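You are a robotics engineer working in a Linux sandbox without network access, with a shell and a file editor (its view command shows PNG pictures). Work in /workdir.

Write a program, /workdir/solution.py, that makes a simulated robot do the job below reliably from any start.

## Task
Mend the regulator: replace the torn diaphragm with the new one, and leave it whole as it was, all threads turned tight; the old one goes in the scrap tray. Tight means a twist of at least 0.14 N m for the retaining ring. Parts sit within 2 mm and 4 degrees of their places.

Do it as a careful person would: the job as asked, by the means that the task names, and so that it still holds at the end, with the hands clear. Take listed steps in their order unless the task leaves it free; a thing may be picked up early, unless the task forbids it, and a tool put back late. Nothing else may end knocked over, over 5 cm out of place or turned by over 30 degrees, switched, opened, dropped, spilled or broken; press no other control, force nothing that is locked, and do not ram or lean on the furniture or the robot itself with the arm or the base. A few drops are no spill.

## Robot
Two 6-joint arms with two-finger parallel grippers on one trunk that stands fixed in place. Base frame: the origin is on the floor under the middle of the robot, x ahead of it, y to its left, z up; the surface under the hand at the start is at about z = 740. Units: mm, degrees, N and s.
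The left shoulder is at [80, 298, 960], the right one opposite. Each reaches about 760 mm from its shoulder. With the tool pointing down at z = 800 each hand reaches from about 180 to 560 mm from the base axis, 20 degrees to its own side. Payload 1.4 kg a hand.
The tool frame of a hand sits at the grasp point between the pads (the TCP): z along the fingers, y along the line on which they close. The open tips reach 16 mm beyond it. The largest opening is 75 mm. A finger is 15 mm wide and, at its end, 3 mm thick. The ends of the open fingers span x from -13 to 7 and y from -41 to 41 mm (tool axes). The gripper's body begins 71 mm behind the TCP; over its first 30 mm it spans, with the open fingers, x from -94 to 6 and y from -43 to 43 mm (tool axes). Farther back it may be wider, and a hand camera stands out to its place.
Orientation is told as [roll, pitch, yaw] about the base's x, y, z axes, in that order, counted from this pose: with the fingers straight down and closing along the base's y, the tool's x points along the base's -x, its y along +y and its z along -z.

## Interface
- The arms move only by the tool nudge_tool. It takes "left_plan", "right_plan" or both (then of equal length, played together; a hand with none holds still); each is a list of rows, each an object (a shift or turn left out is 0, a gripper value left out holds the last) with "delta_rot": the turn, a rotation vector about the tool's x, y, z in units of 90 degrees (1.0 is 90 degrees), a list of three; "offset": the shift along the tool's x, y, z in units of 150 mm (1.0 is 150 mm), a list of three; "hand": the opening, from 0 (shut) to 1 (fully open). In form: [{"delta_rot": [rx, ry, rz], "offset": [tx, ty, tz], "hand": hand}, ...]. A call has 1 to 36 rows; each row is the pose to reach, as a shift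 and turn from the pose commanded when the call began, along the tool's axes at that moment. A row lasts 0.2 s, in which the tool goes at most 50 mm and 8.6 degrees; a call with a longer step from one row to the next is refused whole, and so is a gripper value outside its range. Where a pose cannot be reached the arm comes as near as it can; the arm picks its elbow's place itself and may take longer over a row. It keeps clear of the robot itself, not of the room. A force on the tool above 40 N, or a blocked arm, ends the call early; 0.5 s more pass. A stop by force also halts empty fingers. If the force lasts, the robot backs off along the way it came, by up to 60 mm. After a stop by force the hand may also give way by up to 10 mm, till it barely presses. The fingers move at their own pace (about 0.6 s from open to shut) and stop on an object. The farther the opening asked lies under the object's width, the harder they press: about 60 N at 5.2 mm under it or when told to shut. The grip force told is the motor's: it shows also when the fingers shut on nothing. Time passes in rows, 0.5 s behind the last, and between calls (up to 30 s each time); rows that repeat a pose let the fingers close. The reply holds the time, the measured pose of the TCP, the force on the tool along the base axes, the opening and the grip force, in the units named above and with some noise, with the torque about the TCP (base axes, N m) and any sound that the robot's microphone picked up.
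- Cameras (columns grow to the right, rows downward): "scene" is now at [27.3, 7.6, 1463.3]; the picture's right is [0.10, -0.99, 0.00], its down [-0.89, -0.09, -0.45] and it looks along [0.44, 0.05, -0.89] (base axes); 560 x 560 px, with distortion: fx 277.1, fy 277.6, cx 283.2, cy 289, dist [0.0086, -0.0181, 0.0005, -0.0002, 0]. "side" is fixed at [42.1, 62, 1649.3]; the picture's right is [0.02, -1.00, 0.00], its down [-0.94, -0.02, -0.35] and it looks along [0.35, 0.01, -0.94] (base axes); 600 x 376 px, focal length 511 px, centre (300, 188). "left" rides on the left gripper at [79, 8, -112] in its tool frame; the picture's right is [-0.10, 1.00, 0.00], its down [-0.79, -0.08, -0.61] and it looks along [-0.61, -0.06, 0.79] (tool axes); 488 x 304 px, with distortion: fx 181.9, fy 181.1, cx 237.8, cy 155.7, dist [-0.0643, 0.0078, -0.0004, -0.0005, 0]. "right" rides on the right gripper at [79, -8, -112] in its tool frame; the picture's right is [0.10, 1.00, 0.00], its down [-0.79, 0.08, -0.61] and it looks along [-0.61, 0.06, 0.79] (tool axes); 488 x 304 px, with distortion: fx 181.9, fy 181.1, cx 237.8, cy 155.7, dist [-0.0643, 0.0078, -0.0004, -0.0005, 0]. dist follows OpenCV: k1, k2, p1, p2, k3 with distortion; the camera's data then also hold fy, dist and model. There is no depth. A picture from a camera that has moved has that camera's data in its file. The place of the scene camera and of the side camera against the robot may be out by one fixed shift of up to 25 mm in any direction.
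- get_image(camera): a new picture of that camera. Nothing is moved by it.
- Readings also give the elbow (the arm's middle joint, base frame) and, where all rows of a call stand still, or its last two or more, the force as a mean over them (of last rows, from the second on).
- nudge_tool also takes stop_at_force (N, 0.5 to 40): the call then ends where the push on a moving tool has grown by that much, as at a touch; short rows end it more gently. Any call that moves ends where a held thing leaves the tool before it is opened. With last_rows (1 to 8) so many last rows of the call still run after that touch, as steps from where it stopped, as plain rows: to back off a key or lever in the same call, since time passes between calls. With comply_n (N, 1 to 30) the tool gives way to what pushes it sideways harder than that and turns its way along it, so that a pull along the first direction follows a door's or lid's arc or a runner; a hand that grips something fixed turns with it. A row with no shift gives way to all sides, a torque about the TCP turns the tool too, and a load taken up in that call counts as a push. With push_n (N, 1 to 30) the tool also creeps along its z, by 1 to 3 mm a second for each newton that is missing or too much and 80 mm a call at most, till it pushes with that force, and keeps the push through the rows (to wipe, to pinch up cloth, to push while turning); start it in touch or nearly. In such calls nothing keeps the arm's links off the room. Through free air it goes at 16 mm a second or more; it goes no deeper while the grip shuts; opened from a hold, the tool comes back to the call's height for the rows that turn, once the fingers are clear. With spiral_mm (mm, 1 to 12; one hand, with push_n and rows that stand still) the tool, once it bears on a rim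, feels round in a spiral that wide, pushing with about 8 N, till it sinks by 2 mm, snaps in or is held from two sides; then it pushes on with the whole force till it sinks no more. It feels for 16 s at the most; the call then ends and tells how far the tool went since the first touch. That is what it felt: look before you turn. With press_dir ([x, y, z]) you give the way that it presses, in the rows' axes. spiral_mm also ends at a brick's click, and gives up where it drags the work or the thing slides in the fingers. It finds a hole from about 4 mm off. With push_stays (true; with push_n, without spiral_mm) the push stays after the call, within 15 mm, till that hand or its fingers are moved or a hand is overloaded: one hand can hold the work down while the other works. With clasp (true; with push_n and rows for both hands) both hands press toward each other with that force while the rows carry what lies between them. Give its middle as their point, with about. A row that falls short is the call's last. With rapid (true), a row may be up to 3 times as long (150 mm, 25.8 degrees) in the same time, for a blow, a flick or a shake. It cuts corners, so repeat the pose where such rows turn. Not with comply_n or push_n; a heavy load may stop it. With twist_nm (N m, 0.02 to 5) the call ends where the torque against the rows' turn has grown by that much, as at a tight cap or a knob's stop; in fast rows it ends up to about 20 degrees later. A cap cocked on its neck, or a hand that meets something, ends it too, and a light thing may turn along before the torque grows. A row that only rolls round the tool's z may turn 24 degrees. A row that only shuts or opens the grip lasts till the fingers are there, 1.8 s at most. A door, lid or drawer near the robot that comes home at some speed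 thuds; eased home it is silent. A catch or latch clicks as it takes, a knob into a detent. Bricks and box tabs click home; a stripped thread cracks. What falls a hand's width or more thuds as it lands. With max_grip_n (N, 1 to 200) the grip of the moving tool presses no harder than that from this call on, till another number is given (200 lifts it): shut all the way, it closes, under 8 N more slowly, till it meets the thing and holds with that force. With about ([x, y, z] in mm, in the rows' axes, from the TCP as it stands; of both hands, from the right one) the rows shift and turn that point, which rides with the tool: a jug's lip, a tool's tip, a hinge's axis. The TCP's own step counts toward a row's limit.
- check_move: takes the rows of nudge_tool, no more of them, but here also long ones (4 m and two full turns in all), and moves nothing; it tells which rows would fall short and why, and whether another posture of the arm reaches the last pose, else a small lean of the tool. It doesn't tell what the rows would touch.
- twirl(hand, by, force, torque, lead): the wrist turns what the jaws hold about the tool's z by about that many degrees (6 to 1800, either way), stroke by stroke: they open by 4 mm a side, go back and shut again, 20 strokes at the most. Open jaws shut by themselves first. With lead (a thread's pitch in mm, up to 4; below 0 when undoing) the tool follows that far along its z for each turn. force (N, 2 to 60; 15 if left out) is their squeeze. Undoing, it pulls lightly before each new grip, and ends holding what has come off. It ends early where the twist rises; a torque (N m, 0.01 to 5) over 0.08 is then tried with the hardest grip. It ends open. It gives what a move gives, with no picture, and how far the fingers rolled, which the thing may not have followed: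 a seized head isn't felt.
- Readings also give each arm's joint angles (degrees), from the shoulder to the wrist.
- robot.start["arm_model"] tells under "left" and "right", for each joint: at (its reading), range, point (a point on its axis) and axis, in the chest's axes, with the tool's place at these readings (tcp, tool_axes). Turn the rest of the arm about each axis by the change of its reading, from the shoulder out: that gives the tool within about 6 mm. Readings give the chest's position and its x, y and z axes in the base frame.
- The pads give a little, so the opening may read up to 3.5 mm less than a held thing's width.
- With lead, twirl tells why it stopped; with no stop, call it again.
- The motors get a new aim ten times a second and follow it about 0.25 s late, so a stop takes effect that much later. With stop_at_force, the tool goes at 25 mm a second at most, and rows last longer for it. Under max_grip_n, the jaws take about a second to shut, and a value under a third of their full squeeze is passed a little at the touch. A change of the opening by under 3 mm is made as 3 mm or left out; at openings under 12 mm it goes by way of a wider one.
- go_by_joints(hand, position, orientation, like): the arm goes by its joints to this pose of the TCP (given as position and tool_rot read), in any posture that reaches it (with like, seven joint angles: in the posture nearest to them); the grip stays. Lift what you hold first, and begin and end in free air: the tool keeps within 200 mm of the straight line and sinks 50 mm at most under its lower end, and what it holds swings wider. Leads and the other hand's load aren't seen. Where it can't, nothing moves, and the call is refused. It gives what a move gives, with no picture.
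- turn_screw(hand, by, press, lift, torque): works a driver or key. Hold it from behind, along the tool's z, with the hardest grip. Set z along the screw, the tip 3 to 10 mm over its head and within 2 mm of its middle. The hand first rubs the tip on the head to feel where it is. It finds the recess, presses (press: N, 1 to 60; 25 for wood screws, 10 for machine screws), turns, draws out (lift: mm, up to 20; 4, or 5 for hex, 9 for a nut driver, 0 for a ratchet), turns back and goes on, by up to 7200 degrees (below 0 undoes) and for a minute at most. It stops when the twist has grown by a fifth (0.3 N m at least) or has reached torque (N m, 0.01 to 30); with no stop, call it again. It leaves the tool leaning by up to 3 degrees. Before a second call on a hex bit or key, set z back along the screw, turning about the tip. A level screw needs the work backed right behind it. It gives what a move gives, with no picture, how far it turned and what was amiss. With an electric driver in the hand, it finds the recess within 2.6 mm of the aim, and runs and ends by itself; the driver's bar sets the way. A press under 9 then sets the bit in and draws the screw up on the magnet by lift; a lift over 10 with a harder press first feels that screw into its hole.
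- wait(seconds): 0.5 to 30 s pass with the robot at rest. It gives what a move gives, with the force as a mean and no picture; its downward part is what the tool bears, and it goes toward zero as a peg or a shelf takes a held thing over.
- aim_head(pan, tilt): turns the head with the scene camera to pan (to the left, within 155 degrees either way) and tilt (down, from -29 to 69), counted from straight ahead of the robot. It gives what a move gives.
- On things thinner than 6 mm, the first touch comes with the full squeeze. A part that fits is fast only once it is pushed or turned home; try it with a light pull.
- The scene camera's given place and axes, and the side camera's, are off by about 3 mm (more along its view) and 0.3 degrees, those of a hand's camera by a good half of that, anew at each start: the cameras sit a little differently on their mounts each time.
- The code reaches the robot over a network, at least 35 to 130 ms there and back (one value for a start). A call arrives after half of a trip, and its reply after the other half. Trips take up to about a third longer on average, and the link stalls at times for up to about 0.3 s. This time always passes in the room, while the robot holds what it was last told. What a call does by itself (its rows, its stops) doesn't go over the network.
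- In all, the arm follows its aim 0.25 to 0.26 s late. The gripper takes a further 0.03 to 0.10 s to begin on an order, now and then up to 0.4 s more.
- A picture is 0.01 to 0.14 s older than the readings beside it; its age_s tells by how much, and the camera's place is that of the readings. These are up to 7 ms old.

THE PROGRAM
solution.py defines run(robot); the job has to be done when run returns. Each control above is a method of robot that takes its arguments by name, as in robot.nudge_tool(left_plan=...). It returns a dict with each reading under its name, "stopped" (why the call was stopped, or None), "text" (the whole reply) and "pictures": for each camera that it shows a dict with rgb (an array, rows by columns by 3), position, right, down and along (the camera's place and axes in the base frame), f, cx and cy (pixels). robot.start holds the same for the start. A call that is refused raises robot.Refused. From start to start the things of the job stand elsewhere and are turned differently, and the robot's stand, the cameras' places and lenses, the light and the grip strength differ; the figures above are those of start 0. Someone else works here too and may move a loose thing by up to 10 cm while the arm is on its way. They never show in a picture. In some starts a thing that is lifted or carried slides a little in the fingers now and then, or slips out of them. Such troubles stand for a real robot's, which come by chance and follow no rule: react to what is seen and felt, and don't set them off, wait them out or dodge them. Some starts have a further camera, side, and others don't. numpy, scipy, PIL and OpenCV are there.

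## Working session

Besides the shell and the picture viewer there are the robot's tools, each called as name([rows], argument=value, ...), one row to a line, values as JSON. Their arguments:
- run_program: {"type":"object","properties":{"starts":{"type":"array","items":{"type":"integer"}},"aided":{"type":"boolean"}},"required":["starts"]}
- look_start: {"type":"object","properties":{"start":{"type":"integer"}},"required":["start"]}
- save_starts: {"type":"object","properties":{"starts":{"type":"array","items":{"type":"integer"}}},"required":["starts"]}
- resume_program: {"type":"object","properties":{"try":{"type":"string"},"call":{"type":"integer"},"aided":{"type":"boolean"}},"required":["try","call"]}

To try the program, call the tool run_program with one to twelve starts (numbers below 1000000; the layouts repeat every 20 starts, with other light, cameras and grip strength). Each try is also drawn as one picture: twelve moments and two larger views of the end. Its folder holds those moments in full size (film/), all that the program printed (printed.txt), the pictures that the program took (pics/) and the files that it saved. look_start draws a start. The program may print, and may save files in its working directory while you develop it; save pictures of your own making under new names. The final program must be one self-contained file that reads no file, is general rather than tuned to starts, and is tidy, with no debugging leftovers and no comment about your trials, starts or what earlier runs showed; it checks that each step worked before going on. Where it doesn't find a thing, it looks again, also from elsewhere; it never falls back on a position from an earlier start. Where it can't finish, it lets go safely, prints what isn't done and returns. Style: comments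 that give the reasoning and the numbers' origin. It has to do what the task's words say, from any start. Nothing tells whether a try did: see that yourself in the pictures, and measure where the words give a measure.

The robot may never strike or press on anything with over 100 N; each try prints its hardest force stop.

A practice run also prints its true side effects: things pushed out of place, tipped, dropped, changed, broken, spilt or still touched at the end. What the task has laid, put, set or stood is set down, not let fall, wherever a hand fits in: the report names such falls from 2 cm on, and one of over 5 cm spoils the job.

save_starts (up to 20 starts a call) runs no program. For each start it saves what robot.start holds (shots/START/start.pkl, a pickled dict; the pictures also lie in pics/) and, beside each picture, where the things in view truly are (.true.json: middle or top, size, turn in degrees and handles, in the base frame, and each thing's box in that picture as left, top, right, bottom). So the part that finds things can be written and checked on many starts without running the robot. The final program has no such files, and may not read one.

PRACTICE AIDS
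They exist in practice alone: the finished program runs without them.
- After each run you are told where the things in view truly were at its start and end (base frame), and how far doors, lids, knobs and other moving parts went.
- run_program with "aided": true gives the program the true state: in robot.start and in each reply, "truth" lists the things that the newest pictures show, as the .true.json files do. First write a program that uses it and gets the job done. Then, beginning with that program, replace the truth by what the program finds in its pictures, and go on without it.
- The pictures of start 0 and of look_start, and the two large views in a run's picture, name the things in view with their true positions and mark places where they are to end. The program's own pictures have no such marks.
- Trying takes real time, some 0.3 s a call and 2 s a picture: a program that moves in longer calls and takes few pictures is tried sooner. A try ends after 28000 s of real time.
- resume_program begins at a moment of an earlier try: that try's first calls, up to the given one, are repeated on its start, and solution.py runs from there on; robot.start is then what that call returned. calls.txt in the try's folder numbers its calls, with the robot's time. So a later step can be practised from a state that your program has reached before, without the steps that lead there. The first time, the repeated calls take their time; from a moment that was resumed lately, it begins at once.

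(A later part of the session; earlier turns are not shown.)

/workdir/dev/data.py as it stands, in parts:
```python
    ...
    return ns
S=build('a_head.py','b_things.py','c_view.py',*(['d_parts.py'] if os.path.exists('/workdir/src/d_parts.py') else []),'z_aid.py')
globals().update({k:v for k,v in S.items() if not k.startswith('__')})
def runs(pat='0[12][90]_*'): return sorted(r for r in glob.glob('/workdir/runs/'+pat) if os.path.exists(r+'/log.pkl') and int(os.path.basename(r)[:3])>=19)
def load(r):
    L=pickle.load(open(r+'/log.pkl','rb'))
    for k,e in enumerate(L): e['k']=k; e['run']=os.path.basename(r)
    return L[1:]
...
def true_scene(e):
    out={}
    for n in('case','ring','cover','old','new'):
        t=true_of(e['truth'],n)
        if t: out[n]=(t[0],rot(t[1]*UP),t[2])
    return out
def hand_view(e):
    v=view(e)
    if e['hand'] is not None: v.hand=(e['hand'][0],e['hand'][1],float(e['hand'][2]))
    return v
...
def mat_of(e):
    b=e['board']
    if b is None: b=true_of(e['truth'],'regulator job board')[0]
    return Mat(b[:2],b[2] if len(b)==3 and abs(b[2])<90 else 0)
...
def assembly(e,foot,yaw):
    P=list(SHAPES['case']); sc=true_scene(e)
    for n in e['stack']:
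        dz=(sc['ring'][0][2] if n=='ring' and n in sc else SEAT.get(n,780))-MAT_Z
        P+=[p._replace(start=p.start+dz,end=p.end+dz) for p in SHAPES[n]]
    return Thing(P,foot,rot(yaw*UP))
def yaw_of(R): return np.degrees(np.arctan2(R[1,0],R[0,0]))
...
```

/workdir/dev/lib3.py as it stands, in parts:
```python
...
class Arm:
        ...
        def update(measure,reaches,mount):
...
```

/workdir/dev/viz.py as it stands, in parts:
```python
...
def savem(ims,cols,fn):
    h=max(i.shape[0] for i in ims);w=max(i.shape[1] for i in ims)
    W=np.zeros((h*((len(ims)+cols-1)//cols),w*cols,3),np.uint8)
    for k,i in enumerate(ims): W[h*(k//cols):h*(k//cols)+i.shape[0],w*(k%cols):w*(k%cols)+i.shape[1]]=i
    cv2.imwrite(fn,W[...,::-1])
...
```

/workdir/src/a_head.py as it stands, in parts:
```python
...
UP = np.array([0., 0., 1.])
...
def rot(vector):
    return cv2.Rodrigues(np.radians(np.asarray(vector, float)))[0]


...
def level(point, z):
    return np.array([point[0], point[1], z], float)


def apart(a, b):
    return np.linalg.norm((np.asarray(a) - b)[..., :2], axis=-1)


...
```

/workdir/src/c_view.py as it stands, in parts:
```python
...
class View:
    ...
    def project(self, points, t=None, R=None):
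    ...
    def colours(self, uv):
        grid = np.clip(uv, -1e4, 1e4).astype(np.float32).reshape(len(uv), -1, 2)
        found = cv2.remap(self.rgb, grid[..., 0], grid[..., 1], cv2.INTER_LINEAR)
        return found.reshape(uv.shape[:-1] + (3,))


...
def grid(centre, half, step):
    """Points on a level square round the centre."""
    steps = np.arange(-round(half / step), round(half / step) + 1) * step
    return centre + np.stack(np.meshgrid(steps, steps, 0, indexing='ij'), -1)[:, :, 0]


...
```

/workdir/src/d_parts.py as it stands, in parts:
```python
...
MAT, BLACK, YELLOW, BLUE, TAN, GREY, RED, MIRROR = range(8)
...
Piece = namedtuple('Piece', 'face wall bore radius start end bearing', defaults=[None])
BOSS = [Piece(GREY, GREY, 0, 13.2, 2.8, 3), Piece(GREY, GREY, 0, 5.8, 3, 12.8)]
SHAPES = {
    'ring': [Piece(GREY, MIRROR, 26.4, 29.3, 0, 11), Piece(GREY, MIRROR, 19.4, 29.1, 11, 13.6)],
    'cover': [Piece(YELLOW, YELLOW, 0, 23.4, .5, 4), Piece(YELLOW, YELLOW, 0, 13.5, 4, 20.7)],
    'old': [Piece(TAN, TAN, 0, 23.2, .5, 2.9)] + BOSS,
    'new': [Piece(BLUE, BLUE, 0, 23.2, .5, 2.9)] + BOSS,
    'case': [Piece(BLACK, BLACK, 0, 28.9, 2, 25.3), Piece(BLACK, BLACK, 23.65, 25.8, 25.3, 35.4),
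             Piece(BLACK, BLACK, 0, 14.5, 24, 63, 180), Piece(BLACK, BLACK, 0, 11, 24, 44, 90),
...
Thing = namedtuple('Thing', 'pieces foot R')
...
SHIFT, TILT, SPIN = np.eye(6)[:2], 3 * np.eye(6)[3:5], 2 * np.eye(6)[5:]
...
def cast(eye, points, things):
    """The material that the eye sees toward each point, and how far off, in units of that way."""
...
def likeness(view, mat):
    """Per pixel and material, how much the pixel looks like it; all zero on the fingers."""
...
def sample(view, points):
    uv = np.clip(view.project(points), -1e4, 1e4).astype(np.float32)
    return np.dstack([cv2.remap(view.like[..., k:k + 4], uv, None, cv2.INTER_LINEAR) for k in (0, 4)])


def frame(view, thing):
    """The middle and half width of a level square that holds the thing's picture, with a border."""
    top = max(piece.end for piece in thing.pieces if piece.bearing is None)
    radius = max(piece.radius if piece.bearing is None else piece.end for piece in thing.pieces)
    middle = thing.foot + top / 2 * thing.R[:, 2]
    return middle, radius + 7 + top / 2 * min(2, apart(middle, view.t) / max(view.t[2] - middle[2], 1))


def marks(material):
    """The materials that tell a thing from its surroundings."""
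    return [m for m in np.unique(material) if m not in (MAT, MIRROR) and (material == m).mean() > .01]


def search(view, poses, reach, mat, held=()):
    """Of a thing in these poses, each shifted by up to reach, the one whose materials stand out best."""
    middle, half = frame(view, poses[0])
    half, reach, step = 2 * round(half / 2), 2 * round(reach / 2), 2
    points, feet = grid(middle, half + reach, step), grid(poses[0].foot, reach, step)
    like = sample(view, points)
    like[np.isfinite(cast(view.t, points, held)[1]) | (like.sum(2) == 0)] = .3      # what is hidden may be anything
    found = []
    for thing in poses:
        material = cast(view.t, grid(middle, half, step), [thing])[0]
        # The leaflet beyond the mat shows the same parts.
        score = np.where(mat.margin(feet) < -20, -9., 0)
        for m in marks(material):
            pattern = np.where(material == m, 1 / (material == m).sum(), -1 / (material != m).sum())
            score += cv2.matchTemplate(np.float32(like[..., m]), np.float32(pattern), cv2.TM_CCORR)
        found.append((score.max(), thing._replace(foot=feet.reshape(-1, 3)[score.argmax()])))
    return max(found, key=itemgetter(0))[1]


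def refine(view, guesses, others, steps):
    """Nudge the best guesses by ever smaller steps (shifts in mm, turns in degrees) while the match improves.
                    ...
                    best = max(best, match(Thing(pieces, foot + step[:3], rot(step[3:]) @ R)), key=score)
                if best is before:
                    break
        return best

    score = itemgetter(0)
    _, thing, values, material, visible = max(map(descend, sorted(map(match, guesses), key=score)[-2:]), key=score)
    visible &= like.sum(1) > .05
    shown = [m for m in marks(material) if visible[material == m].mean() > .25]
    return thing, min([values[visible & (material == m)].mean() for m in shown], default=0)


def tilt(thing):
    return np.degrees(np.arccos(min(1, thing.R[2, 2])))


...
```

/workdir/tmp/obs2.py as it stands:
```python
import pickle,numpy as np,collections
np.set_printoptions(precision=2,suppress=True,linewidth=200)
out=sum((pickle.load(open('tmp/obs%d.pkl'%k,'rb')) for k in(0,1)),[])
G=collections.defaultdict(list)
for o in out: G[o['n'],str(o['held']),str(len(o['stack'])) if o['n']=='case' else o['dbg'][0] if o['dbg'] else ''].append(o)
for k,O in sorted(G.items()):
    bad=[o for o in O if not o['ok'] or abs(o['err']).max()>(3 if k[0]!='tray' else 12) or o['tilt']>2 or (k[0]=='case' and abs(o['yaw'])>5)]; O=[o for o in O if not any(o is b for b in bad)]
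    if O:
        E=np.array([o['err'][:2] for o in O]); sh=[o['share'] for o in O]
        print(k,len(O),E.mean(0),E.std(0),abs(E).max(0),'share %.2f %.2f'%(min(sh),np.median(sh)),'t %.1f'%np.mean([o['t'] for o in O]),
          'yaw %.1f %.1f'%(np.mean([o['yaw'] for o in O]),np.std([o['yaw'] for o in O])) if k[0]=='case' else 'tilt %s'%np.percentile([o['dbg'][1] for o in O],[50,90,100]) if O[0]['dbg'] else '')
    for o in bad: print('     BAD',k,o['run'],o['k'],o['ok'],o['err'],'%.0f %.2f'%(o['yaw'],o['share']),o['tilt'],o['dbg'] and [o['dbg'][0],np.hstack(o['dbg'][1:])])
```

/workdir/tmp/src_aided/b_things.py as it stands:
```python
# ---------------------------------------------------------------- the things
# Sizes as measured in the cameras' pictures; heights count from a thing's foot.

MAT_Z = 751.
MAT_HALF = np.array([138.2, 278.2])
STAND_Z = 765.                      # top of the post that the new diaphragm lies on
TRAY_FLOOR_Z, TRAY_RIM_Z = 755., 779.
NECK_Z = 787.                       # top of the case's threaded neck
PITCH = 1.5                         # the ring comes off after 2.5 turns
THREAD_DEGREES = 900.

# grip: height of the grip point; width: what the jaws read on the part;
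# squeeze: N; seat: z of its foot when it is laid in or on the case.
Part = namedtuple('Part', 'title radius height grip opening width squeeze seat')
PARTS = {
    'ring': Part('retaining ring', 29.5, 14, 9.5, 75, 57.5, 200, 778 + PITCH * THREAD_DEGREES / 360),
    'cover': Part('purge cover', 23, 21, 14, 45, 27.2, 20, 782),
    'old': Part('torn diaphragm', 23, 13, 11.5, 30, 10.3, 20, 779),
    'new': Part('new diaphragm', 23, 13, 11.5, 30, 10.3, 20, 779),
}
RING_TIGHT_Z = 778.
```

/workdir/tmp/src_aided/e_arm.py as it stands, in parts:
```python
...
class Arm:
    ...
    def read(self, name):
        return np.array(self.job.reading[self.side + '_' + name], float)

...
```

```bash
cd /workdir; python - <<'E'
s=open('src/d_parts.py').read()
s=s.replace('''    shown = [m for m in marks(material) if visible[material == m].mean() > .25]
    return thing, min([values[visible & (material == m)].mean() for m in shown], default=0)
''','''    if visible.sum() < .25 * (material != MAT).sum():
        return thing, 0
    return thing, min([values[visible & (material == m)].mean() for m in marks(material[visible], .06)], default=0)
''')
s=s.replace('''def marks(material):''','def marks(material, least):').replace("(material == m).mean() > .01]","(material == m).mean() > least]").replace("for m in marks(material):","for m in marks(material, .01):")
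open('src/d_parts.py','w').write(s)
E
cat > tmp/geo3.py <<'E'
import sys,time; sys.path.insert(0,'/workdir/dev')
from data import *
name=sys.argv[1]; items=[]
for run in runs():
  known={}
  for e in load(run):
    known.update(true_scene(e))
    if e['cam']=='scene' or e['k']<5: continue
    sc=true_scene(e)
    if name not in sc: continue
    f,R,tl=sc[name]; v=hand_view(e)
    if apart(f,v.hand[0])>25 or tl>1: continue
    if name in e['stack'] and (e['stack'][-1]!=name or e['held']): continue
    if name!=e['held'] and e['held']: continue
    v.like=likeness(v,mat_of(e)); others=[]
    if apart(known['case'][0],f)<60:
        e2=dict(e,stack=[m for m in e['stack'] if m!=name]); others=[assembly(e2,known['case'][0],yaw_of(known['case'][1]))]
        others=[refine(v,[others[0]],[Thing(SHAPES[name],f,np.eye(3))],SHIFT)[0]]
    items.append((v,f,others,'held' if name==e['held'] else 'case' if others else 'free'))
items=items[::max(1,len(items)//45)]
print(len(items))
def pieces(p):
    if name=='cover': return [Piece(YELLOW,YELLOW,0,p[0],p[1],p[2]),Piece(YELLOW,YELLOW,0,p[3],p[2],p[4])]
    return [Piece(BLUE,BLUE,0,p[0],p[1],p[2]),Piece(GREY,GREY,0,p[3],p[2]-.1,p[2]+.1),Piece(GREY,GREY,0,p[5],p[2],p[4])]
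p=np.array([23.4,.5,4,13.5,20.7] if name=='cover' else [23.2,.5,2.9,13.2,12.8,5.8])
pre=[]
for v,f,others,w in items:
    m,h=frame(v,Thing(SHAPES[name],f,np.eye(3))); pts=grid(m,h,h/70); like=sample(v,pts).reshape(-1,8); pts=pts.reshape(-1,3); pre.append((pts,like)+cast(v.t,pts,others))
feet=[f for v,f,o,w in items]
def total(p):
    t=0
    for (v,_,_,_),f,(pts,like,behind,depth) in zip(items,feet,pre):
        m,own=cast(v.t,pts,[Thing(pieces(p),f,np.eye(3))]); t+=like[np.arange(len(like)),np.where(own<depth,m,behind)].sum()
    return t
for it in range(3):
    G={}
    for i,(v,f,others,w) in enumerate(items):
        t=refine(v,[Thing(pieces(p),f,np.eye(3))],others,SHIFT)[0]; feet[i]=t.foot
        u=refine(v,[t],others,np.r_[SHIFT,TILT])[0]
        way=level(f-v.t,0); way/=np.linalg.norm(way); d=t.foot-f; n=u.R[:,2]*57.3
        G.setdefault(w,[]).append([d@way,d@np.cross(UP,way),n@way,n@np.cross(UP,way)])
    print(p); [print('  ',w,len(g),np.mean(g,0),np.std(g,0)) for w,g in G.items()]
    best=total(p)
    for size in (.6,.3,.15):
        for rep in range(3):
            b0=best
            for k in range(len(p)):
                for sg in(1,-1):
                    q=p.copy(); q[k]+=sg*size; t=total(q)
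                    if t>best: best,p=t,q
            if best==b0: break
E
(python tmp/geo3.py cover > tmp/g1.txt & python tmp/geo3.py new > tmp/g2.txt; wait); cat tmp/g1.txt tmp/g2.txt
```

```text
63
[23.4  0.5  4.  13.5 20.7]
   case 24 [  0.32  -0.34 -10.4    0.44] [1.22 0.67 2.27 1.25]
   held 21 [-0.63 -0.   -0.41  0.42] [0.66 0.65 1.5  1.33]
   free 18 [ 0.19  0.06 -6.19 -0.5 ] [0.71 0.64 1.91 1.07]
[24.6  2.9  5.8 13.8 20.1]
   case 24 [ 0.14 -0.43 -2.29 -0.06] [0.76 0.73 1.19 1.23]
   held 21 [-0.51 -0.   -1.81  0.27] [0.65 0.72 2.23 2.59]
   free 18 [ 0.01  0.01  1.09 -0.04] [0.72 0.62 0.8  1.07]
[24.6  2.9  5.8 13.8 20.1]
   case 24 [ 0.14 -0.43 -2.29 -0.06] [0.76 0.73 1.19 1.23]
   held 21 [-0.51 -0.   -1.81  0.27] [0.65 0.72 2.23 2.59]
   free 18 [ 0.01  0.01  1.09 -0.04] [0.72 0.62 0.8  1.07]
75
[23.2  0.5  2.9 13.2 12.8  5.8]
   free 24 [-0.3  -0.12 -3.55 -0.19] [0.31 0.4  0.97 0.93]
   held 27 [ 0.34 -0.6  -0.35  0.66] [0.59 0.9  1.83 5.95]
   case 24 [ 1.46  0.29 -1.88  0.58] [2.28 1.22 6.14 2.49]
[23.35 -1.15  3.35 12.9  13.25  5.8 ]
   free 24 [-0.42 -0.07 -1.58 -0.22] [0.27 0.46 0.82 0.77]
   held 27 [ 0.52 -0.59  1.71 -3.73] [0.64 0.94 2.22 7.81]
   case 24 [ 1.42  0.07 -2.7   0.51] [2.38 1.2  5.16 2.79]
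[23.35 -1.15  3.5  12.9  13.25  5.8 ]
   free 24 [-0.5  -0.08 -1.21 -0.54] [0.36 0.43 0.74 0.83]
   held 27 [ 0.46 -0.57  1.92 -2.46] [0.64 0.94 1.67 6.82]
   case 24 [ 1.35  0.05 -2.61  0.54] [2.41 1.2  5.16 2.78]
```

```bash
cd /workdir; python - <<'E'
s=open('src/d_parts.py').read()
s=s.replace("BOSS = [Piece(GREY, GREY, 0, 13.2, 2.8, 3), Piece(GREY, GREY, 0, 5.8, 3, 12.8)]","BOSS = [Piece(GREY, GREY, 0, 12.9, 3.2, 3.4), Piece(GREY, GREY, 0, 5.8, 3.4, 13.2)]")
s=s.replace("[Piece(YELLOW, YELLOW, 0, 23.4, .5, 4), Piece(YELLOW, YELLOW, 0, 13.5, 4, 20.7)]","[Piece(YELLOW, YELLOW, 0, 24.6, 2.7, 5.8), Piece(YELLOW, YELLOW, 0, 13.8, 5.8, 20.1)]")
s=s.replace("0, 23.2, .5, 2.9)]","0, 23.3, -.5, 3.3)]")
s=s.replace("Piece(BLACK, BLACK, 0, 28.9, 2, 25.3)","Piece(BLACK, BLACK, 0, 28.9, 1, 25.3)")
open('src/d_parts.py','w').write(s)
E
(python tmp/obs.py 0 & python tmp/obs.py 1; wait); python tmp/obs2.py | cut -c1-200
```

```text
('case', 'None', '1') 29 [-0.93 -0.29] [0.62 0.76] [2.29 1.59] share 0.73 0.79 t 0.5 yaw 0.5 0.9
('case', 'None', '2') 24 [-0.27 -0.5 ] [0.43 0.68] [0.9  2.06] share 0.80 0.89 t 0.6 yaw -0.5 1.1
('case', 'None', '3') 121 [-0.48 -0.15] [0.73 0.67] [2.86 1.9 ] share 0.53 0.77 t 0.7 yaw -0.3 1.7
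     BAD ('case', 'None', '3') 020_start24 18 True [ 1.62 -1.74  0.  ] -6 0.69 0 None
     BAD ('case', 'None', '3') 020_start27 9 True [0.45 1.55 0.  ] 6 0.77 0 None
     BAD ('case', 'None', '3') 020_start27 54 True [-0.85  0.71  0.  ] 6 0.79 0 None
     BAD ('case', 'None', '3') 020_start25 18 True [-0.56 -0.52  0.  ] 6 0.72 0 None
     BAD ('case', 'None', '3') 020_start25 66 True [-1.4   0.15  0.  ] 6 0.72 0 None
('case', 'cover', '1') 27 [-0.71 -0.03] [0.68 0.79] [1.72 1.8 ] share 0.45 0.70 t 0.5 yaw -0.3 1.7
     BAD ('case', 'cover', '1') 020_start32 44 False [ 24.59 -19.94   0.  ] 103 0.26 0 None
('case', 'new', '0') 25 [-0.64 -0.2 ] [0.91 0.88] [2.06 2.23] share 0.81 0.88 t 0.3 yaw -0.3 1.8
     BAD ('case', 'new', '0') 020_start25 38 True [ 1.23 -0.05  0.  ] -6 0.76 0 None
     BAD ('case', 'new', '0') 020_start25 39 True [ 0.95 -0.19  0.  ] -6 0.89 0 None
     BAD ('case', 'new', '0') 020_start25 40 True [1.39 0.31 0.  ] -6 0.85 0 None
     BAD ('case', 'new', '0') 020_start25 44 True [1.07 0.11 0.  ] -6 0.82 0 None
     BAD ('case', 'new', '0') 020_start25 45 True [0.82 0.22 0.  ] -6 0.85 0 None
     BAD ('case', 'new', '0') 020_start25 49 True [ 1.37 -0.64  0.  ] -6 0.81 0 None
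     BAD ('case', 'new', '0') 020_start25 50 True [ 1.09 -0.67  0.  ] -6 0.86 0 None
('case', 'ring', '2') 28 [-0.52 -0.28] [0.54 0.64] [1.52 1.63] share 0.62 0.77 t 0.6 yaw -0.5 1.0
('cover', 'None', 'case') 12 [-0.18 -0.21] [0.4  0.57] [0.73 1.04] share 0.94 0.95 t 0.1 tilt [2.85 3.17 3.18]
('cover', 'None', 'mat') 39 [0.02 0.06] [0.71 0.57] [1.56 1.28] share 0.83 0.88 t 0.1 tilt [1.68 3.09 3.75]
('new', 'None', 'case') 12 [ 0.11 -0.08] [0.31 0.57] [0.76 1.15] share 0.87 0.91 t 0.1 tilt [ 7.73  8.48 10.04]
     BAD ('new', 'None', 'case') 020_start25 41 True [ 3.07 -0.18  3.  ] -166 0.82 16 ['case', array([16.02,  2.  , -1.25,  0.  ,  0.82,  0.9 ])]
     BAD ('new', 'None', 'case') 020_start25 42 True [ 3.45 -0.35  3.  ] -166 0.82 16 ['case', array([15.92,  1.75, -1.5 ,  0.  ,  0.82,  0.91])]
     BAD ('new', 'None', 'case') 020_start25 43 True [3.77 0.09 3.  ] -166 0.79 16 ['case', array([16.02,  1.75, -1.  ,  0.  ,  0.79,  0.87])]
     BAD ('new', 'None', 'case') 020_start25 46 True [2.41 1.65 7.  ] -167 0.87 20 ['case', array([14.92,  1.  , -0.75,  0.  ,  0.87,  0.88])]
     BAD ('new', 'None', 'case') 020_start25 47 True [2.45 1.42 7.  ] -167 0.86 20 ['case', array([14.85,  1.25, -0.5 ,  0.  ,  0.86,  0.87])]
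     BAD ('new', 'None', 'case') 020_start25 48 True [2.82 1.52 7.  ] -167 0.83 20 ['case', array([15.61,  1.25, -0.5 ,  0.  ,  0.83,  0.88])]
('new', 'None', 'stand') 24 [-0.5  -0.08] [0.33 0.44] [1.06 0.8 ] share 0.76 0.90 t 0.1 tilt [2.37 3.09 4.5 ]
('old', 'None', 'tray') 12 [-0.13 -0.56] [0.43 0.53] [0.71 1.42] share 0.80 0.83 t 0.1 tilt [3.75 4.24 4.37]
('ring', 'None', 'case') 11 [-0.36 -0.33] [0.54 0.89] [1.22 1.87] share 0.74 0.84 t 0.1 tilt [1.5  2.12 3.  ]
('ring', 'None', 'mat') 33 [ 0.04 -0.1 ] [0.88 0.83] [1.89 2.86] share 0.48 0.78 t 0.1 tilt [ 3.    4.92 27.57]
     BAD ('ring', 'None', 'mat') 019_start2 23 True [-0.74  4.06  0.  ] -56 0.83 0 ['mat', array([ 2.37, -0.25,  0.5 ,  0.  ,  0.83,  0.84])]
     BAD ('ring', 'None', 'mat') 019_start2 47 True [-0.46  3.33  0.  ] -56 0.75 0 ['mat', array([2.7 , 0.  , 0.  , 0.  , 0.75, 0.76])]
     BAD ('ring', 'None', 'mat') 020_start37 23 True [-0.47  3.24  0.  ] -55 0.77 0 ['mat', array([ 3.18, -0.25,  0.5 ,  0.  ,  0.77,  0.79])]
('tray', 'None', '') 12 [ 1.95 -4.44] [1.51 3.02] [3.98 7.07] share 0.76 0.79 t 0.0 
('tray', 'old', '') 12 [ 2.02 -5.01] [2.35 2.62] [5.52 7.36] share 0.75 0.79 t 0.0 
```

```bash
cd /workdir; sed -i 's/0, 28.9, 1, 25.3)/0, 28.9, 2, 25.3)/' src/d_parts.py; cat > tmp/v2.py <<'E'
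import sys; sys.path.insert(0,'/workdir/dev')
from data import *
PAL=np.array([[150,200,220],[0,0,0],[255,220,0],[0,90,255],[200,160,100],[200,200,200],[255,0,0],[255,0,255]])
def show(v,things,f,half=42):
    pts=grid(f,half,half/130); uv=v.project(pts)
    way=level(f-v.t,0); a=np.degrees(np.arctan2(way[1],way[0])); pts=f+(pts-f)@rot(a*UP).T; uv=v.project(pts)
    im=(255*(v.colours(uv)/255)**.7).astype(np.uint8); m=cast(v.t,pts,things)[0]
    edge=(m!=np.roll(m,1,0))|(m!=np.roll(m,1,1)); o=im.copy(); o[edge]=(255,0,255)
    lk=(sample(v,pts)[...,:7]@PAL[:7]).clip(0,255).astype(np.uint8); lk[edge]=(255,0,255)
    return [im,o,lk]
ims=[]
for run,k in (('020_start20',40),('020_start27',37),('020_start25',41),('020_start25',46),('020_start32',44),('020_start20',39),('020_start27',35),('020_start20',48)):
    e={e['k']:e for e in load('/workdir/runs/'+run)}[k]
    v=hand_view(e); sc=true_scene(e); v.like=likeness(v,mat_of(e))
    n=[m for m in ('new','cover') if m not in e['stack']][0]
    p=Thing(SHAPES[n],sc[n][0],np.eye(3)); c=assembly(e,sc['case'][0],yaw_of(sc['case'][1]))
    for _ in range(2):
        c=refine(v,[c],[p],np.r_[SHIFT,SPIN])[0]; p=refine(v,[p],[c],np.r_[SHIFT,TILT])[0]
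    print(run,k,n,c.foot-sc['case'][0],p.foot-sc[n][0],tilt(p),sc[n][2])
    ims+=show(v,[c,p],level(c.foot,778))
savem(ims,6,'tmp/a.png')
E
python tmp/v2.py
```

```text
020_start20 40 new [-0.75  1.    0.  ] [0.75 0.   0.  ] 8.368370355558042 0
020_start27 37 new [0. 0. 0.] [0.25 1.   0.  ] 9.59910798781118 0
020_start25 41 new [1.   0.25 0.  ] [ 4.75 -3.5   0.  ] 7.4884709980416755 16
020_start25 46 new [0.5  0.25 0.  ] [ 3.75 -2.5   0.  ] 15.376095272179922 20
020_start32 44 cover [-1.25  0.5   0.  ] [-0.75  0.    0.  ] 4.03637501231528 0
020_start20 39 new [-0.75  0.25  0.  ] [-0.25  0.    0.  ] 3.0000000000000444 0
020_start27 35 new [-0.75  0.    0.  ] [0.   0.75 0.  ] 1.06055415948726 0
020_start20 48 cover [0. 1. 0.] [0.25 0.75 0.  ] 2.1203816479650515 0
```

View /workdir/tmp/a.png

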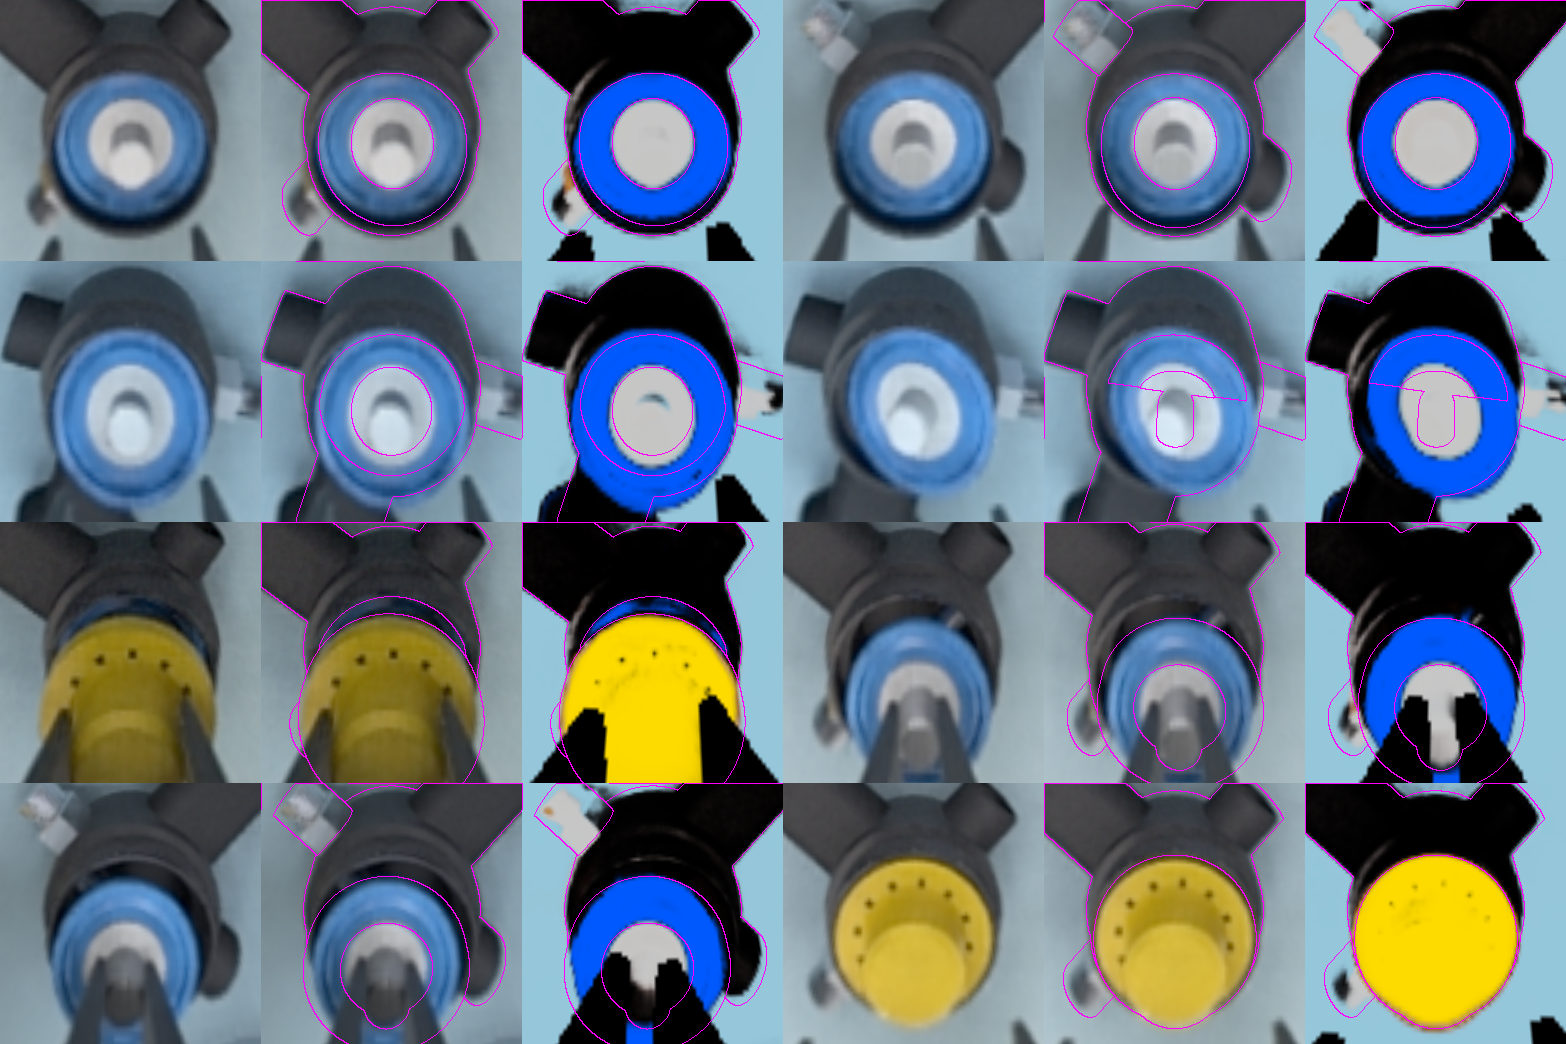

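```bash
cd /workdir; for r in runs/019* runs/020*; do echo $r; sed -n '/^unscrew/,/^lay the/p' $r/printed.txt | grep -E "twist|case turned" | head -6 | awk '/twist/{printf "  tw %s", $2} /case turned/{printf " dr %s;", $3} END{print ""}'; done; grep -h -B3 -A3 '!!' runs/020*/printed.txt | cut -c1-250 | head -40; for r in runs/020*; do grep "held" $r/printed.txt | sed 's/.*held//; s/edges.*//' | tr -s ' ' | tr '\n' '|' | cut -c1-420; echo; done
```

```text
runs/019_start18
  tw 0.05 dr 1.0;  tw 0.03 dr 1.0;  tw 0.03 dr 1.0;
runs/019_start2
  tw 0.06 dr 1.0;  tw 0.02 dr 5.0;  tw 0.08 dr 3.0;
runs/020_start20
  tw 0.07 dr 1.0;  tw 0.04 dr 3.0;  tw 0.04 dr 2.0;
runs/020_start23
  tw 0.22 dr 55.0;  tw 0.05 dr 7.0;  tw -0.00 dr 2.0;
runs/020_start24
  tw 0.04 dr 1.0;  tw 0.02 dr 3.0;  tw 0.03 dr 1.0;
runs/020_start25
  tw 0.09 dr 1.0;  tw 0.06 dr 118.0;  tw 0.05 dr 3.0;
runs/020_start27
  tw 0.05 dr 1.0;  tw 0.01 dr 1.0;  tw 0.08 dr 2.0;
runs/020_start28
  tw 0.09 dr 1.0;  tw 0.06 dr 1.0;  tw 0.04 dr 1.0;
runs/020_start29
  tw 0.04 dr 0.0;  tw 0.02 dr 1.0;  tw 0.03 dr 1.0;
runs/020_start30
  tw 0.10 dr 0.0;  tw 0.02 dr 1.0;  tw 0.05 dr 2.0;
runs/020_start32
  tw 0.06 dr 1.0;  tw 0.03 dr 1.0;  tw 0.03 dr 0.0;
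runs/020_start37
  tw 0.07 dr 0.0;  tw 0.04 dr 3.0;  tw 0.02 dr 1.0;
lift the purge cover out 139.5
  grasp cover    t149 #25 left [379.65 120.24 794.73] aim [ 0.65 -0.76 -1.24] yaw -29 F [ 0.  -0.9 -0.1] T [-0.02  0.03 -0.03] w 27.0 15.7
   held cover [  0.64   0.43 -12.63] tilt 0 edges 111
   !! 154.5 stopped in row 5 (left hand): the held thing left the tool; the commanded pose is now the measured one
The purge cover slipped out of the fingers; looking for it.
  lies cover mat (array([317.,  23., 751.]), -14.0, 0)
put the torn diaphragm in the scrap tray 156.6
 ring [-0.04 -0.19 -8.98] tilt 0 | cover [ 1.09 -1.32 -13.01] tilt 1 | old [ -1.73 2.13 -10.45] tilt 1 | new [-0.07 -0.81 -9.56] tilt 0 | new [ 0.26 -0.8 -10.38] tilt 0 | cover [ -0.2 -1.12 -12.87] tilt 0 | cover [ -0.22 -0.49 -13.42] tilt 0 | cover [ -0.31 -0.41 -13.27] tilt 1 | cover [ -0.67 -0.55 -13.83] tilt 1 | ring [ 0.08 -1.12 -8.88] tilt 1 | ring [ 0.74 -0.68 -8.3 ] tilt 1 | ring [ 0.39 -1.22 -8.95] tilt 0 | 

 ring [-0.05 0.87 -9.75] tilt 0 | cover [ 1.2 1.24 -12.1 ] tilt 0 | old [ -1.24 1.12 -10.17] tilt 0 | new [ 0.51 0.26 -10.45] tilt 1 | new [ 0.85 1.65 -12.43] tilt 0 | cover [ 0.73 -0.45 -14.09] tilt 0 | cover [ 0.76 0.51 -13.47] tilt 0 | ring [ 1.04 0.09 -9.52] tilt 0 | ring [ 0.98 -0.03 -8.97] tilt 0 | ring [ 0.9 -1.1 -10.59] tilt 1 |

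 ring [-1.02 0.85 -8.58] tilt 0 | cover [ -0.71 -0.59 -12.43] tilt 0 | old [-1.49 0.42 -9.52] tilt 1 | new [ 0.16 -0.85 -11.77] tilt 0 | new [ -0.42 -0.83 -11.62] tilt 0 | cover [ -1.5 1.35 -14.73] tilt 0 | cover [ -0.77 -0.3 -14.35] tilt 0 | ring [ 0.38 0.46 -8.55] tilt 0 | ring [-0.36 1.09 -8.65] tilt 0 |

 ring [ -0.11 -0.14 -10.26] tilt 0 | cover [ -2.41 -0.53 -11.59] tilt 0 | old [ -1.7 2.31 -10.71] tilt 1 | new [ -0.4 0.49 -11.37] tilt 0 | new [ -0.75 0.23 -11.67] tilt 1 | new [ -0.32 0.01 -12.52] tilt 2 | new [ -0.89 -1.72 -16.42] tilt 13 | new [ -1.48 -1.84 -16.63] tilt 14 | new [ -1.94 2.95 -10.15] tilt 1 | new [ -3.73 2.02 -11.09] tilt 0 | cover [ 2.16 -1.64 -13.28] tilt 0 | cover [ 1.73 -1.54 -13.48] tilt 1 | 

 ring [ 0.27 0.26 -8.69] tilt 0 | cover [ -0.08 0.61 -13.65] tilt 0 | old [ -0.14 -0. -10.41] tilt 1 | new [ -0.05 0.6 -10.42] tilt 1 | new [ -0.47 0.38 -11.04] tilt 0 | new [ 0.1 0.05 -15.8 ] tilt 11 | cover [ 0.52 0.91 -11.92] tilt 0 | cover [ 1.14 -0.02 -11.66] tilt 0 | ring [-0.4 0.68 -7.84] tilt 0 | ring [-0.58 -0.06 -7.89] tilt 0 |

 ring [ -0.78 1.21 -10.14] tilt 0 | cover [ 0.64 0.43 -12.63] tilt 0 | thing left the tool; the commanded pose is now the measured one| old [ -1.28 0.12 -10.01] tilt 0 | new [ 0.98 0.58 -10.3 ] tilt 0 | new [ 0.9 0.64 -10.1 ] tilt 0 | new [ 0.77 0.01 -14.59] tilt 10 | cover [ 1.15 -0.69 -12.24] tilt 0 | cover [ 1.09 -0.55 -13. ] tilt 1 | ring [ 1.05 0.2 -11.69] tilt 1 | ring [ 1.46 0.81 -11.11] tilt 0 | ring [ 1.33 -

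 ring [-2.01 1.09 -9.49] tilt 0 | cover [ 1.83 -0.26 -12.13] tilt 0 | old [ 0.24 1.75 -11.01] tilt 0 | new [ 1.36 -2.11 -9.61] tilt 1 | new [ 1.54 -1.81 -10.38] tilt 0 | new [ 2.68 -0.71 -10.04] tilt 1 | cover [ 0.69 -0.67 -12.63] tilt 0 | cover [ 0.79 -1.32 -12.7 ] tilt 0 | ring [ 0.41 -0.01 -9.54] tilt 0 | ring [ 0.47 -0.36 -9.87] tilt 0 |

 ring [-0.5 1.13 -9.2 ] tilt 0 | cover [ -1.06 1.41 -12.09] tilt 1 | old [-1.69 1.5 -7.9 ] tilt 1 | new [ -1.01 -0.44 -10.04] tilt 0 | new [-1.22 -0.51 -9.61] tilt 0 | cover [ 0.54 1.5 -11.89] tilt 0 | cover [ -0.22 1.88 -11.79] tilt 0 | cover [ 0.27 0.9 -12.66] tilt 1 | ring [ 0.28 1.19 -9.55] tilt 0 | ring [ 0.33 1.4 -10.27] tilt 0 |

 ring [-1.61 0.62 -9.75] tilt 1 | cover [ -0.84 -1.11 -12.09] tilt 1 | old [ 0.21 1.22 -11.23] tilt 1 | new [ 0.53 -0.54 -10.56] tilt 0 | new [ 0.3 -1.42 -10.25] tilt 0 | cover [ 1.31 -0.77 -13.56] tilt 0 | cover [ 1.19 -0.6 -12.82] tilt 0 | ring [-0.19 -1.19 -9.9 ] tilt 0 | ring [-0.16 -1.17 -9.85] tilt 0 |

 ring [-1.07 -2.41 -9.13] tilt 0 | cover [ 0.53 -0.54 -11.34] tilt 1 | old [-1.21 -0.48 -9.45] tilt 0 | new [ 2.1 -0.84 -9.9 ] tilt 1 | new [ 1.69 -0.32 -10.56] tilt 0 | cover [ 2.03 -0.79 -15.23] tilt 0 | cover [ 1.4 -0.73 -14.83] tilt 0 | ring [ 2.56 -1.89 -10.01] tilt 1 | ring [ 2.2 -0.79 -9.75] tilt 0 |
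```

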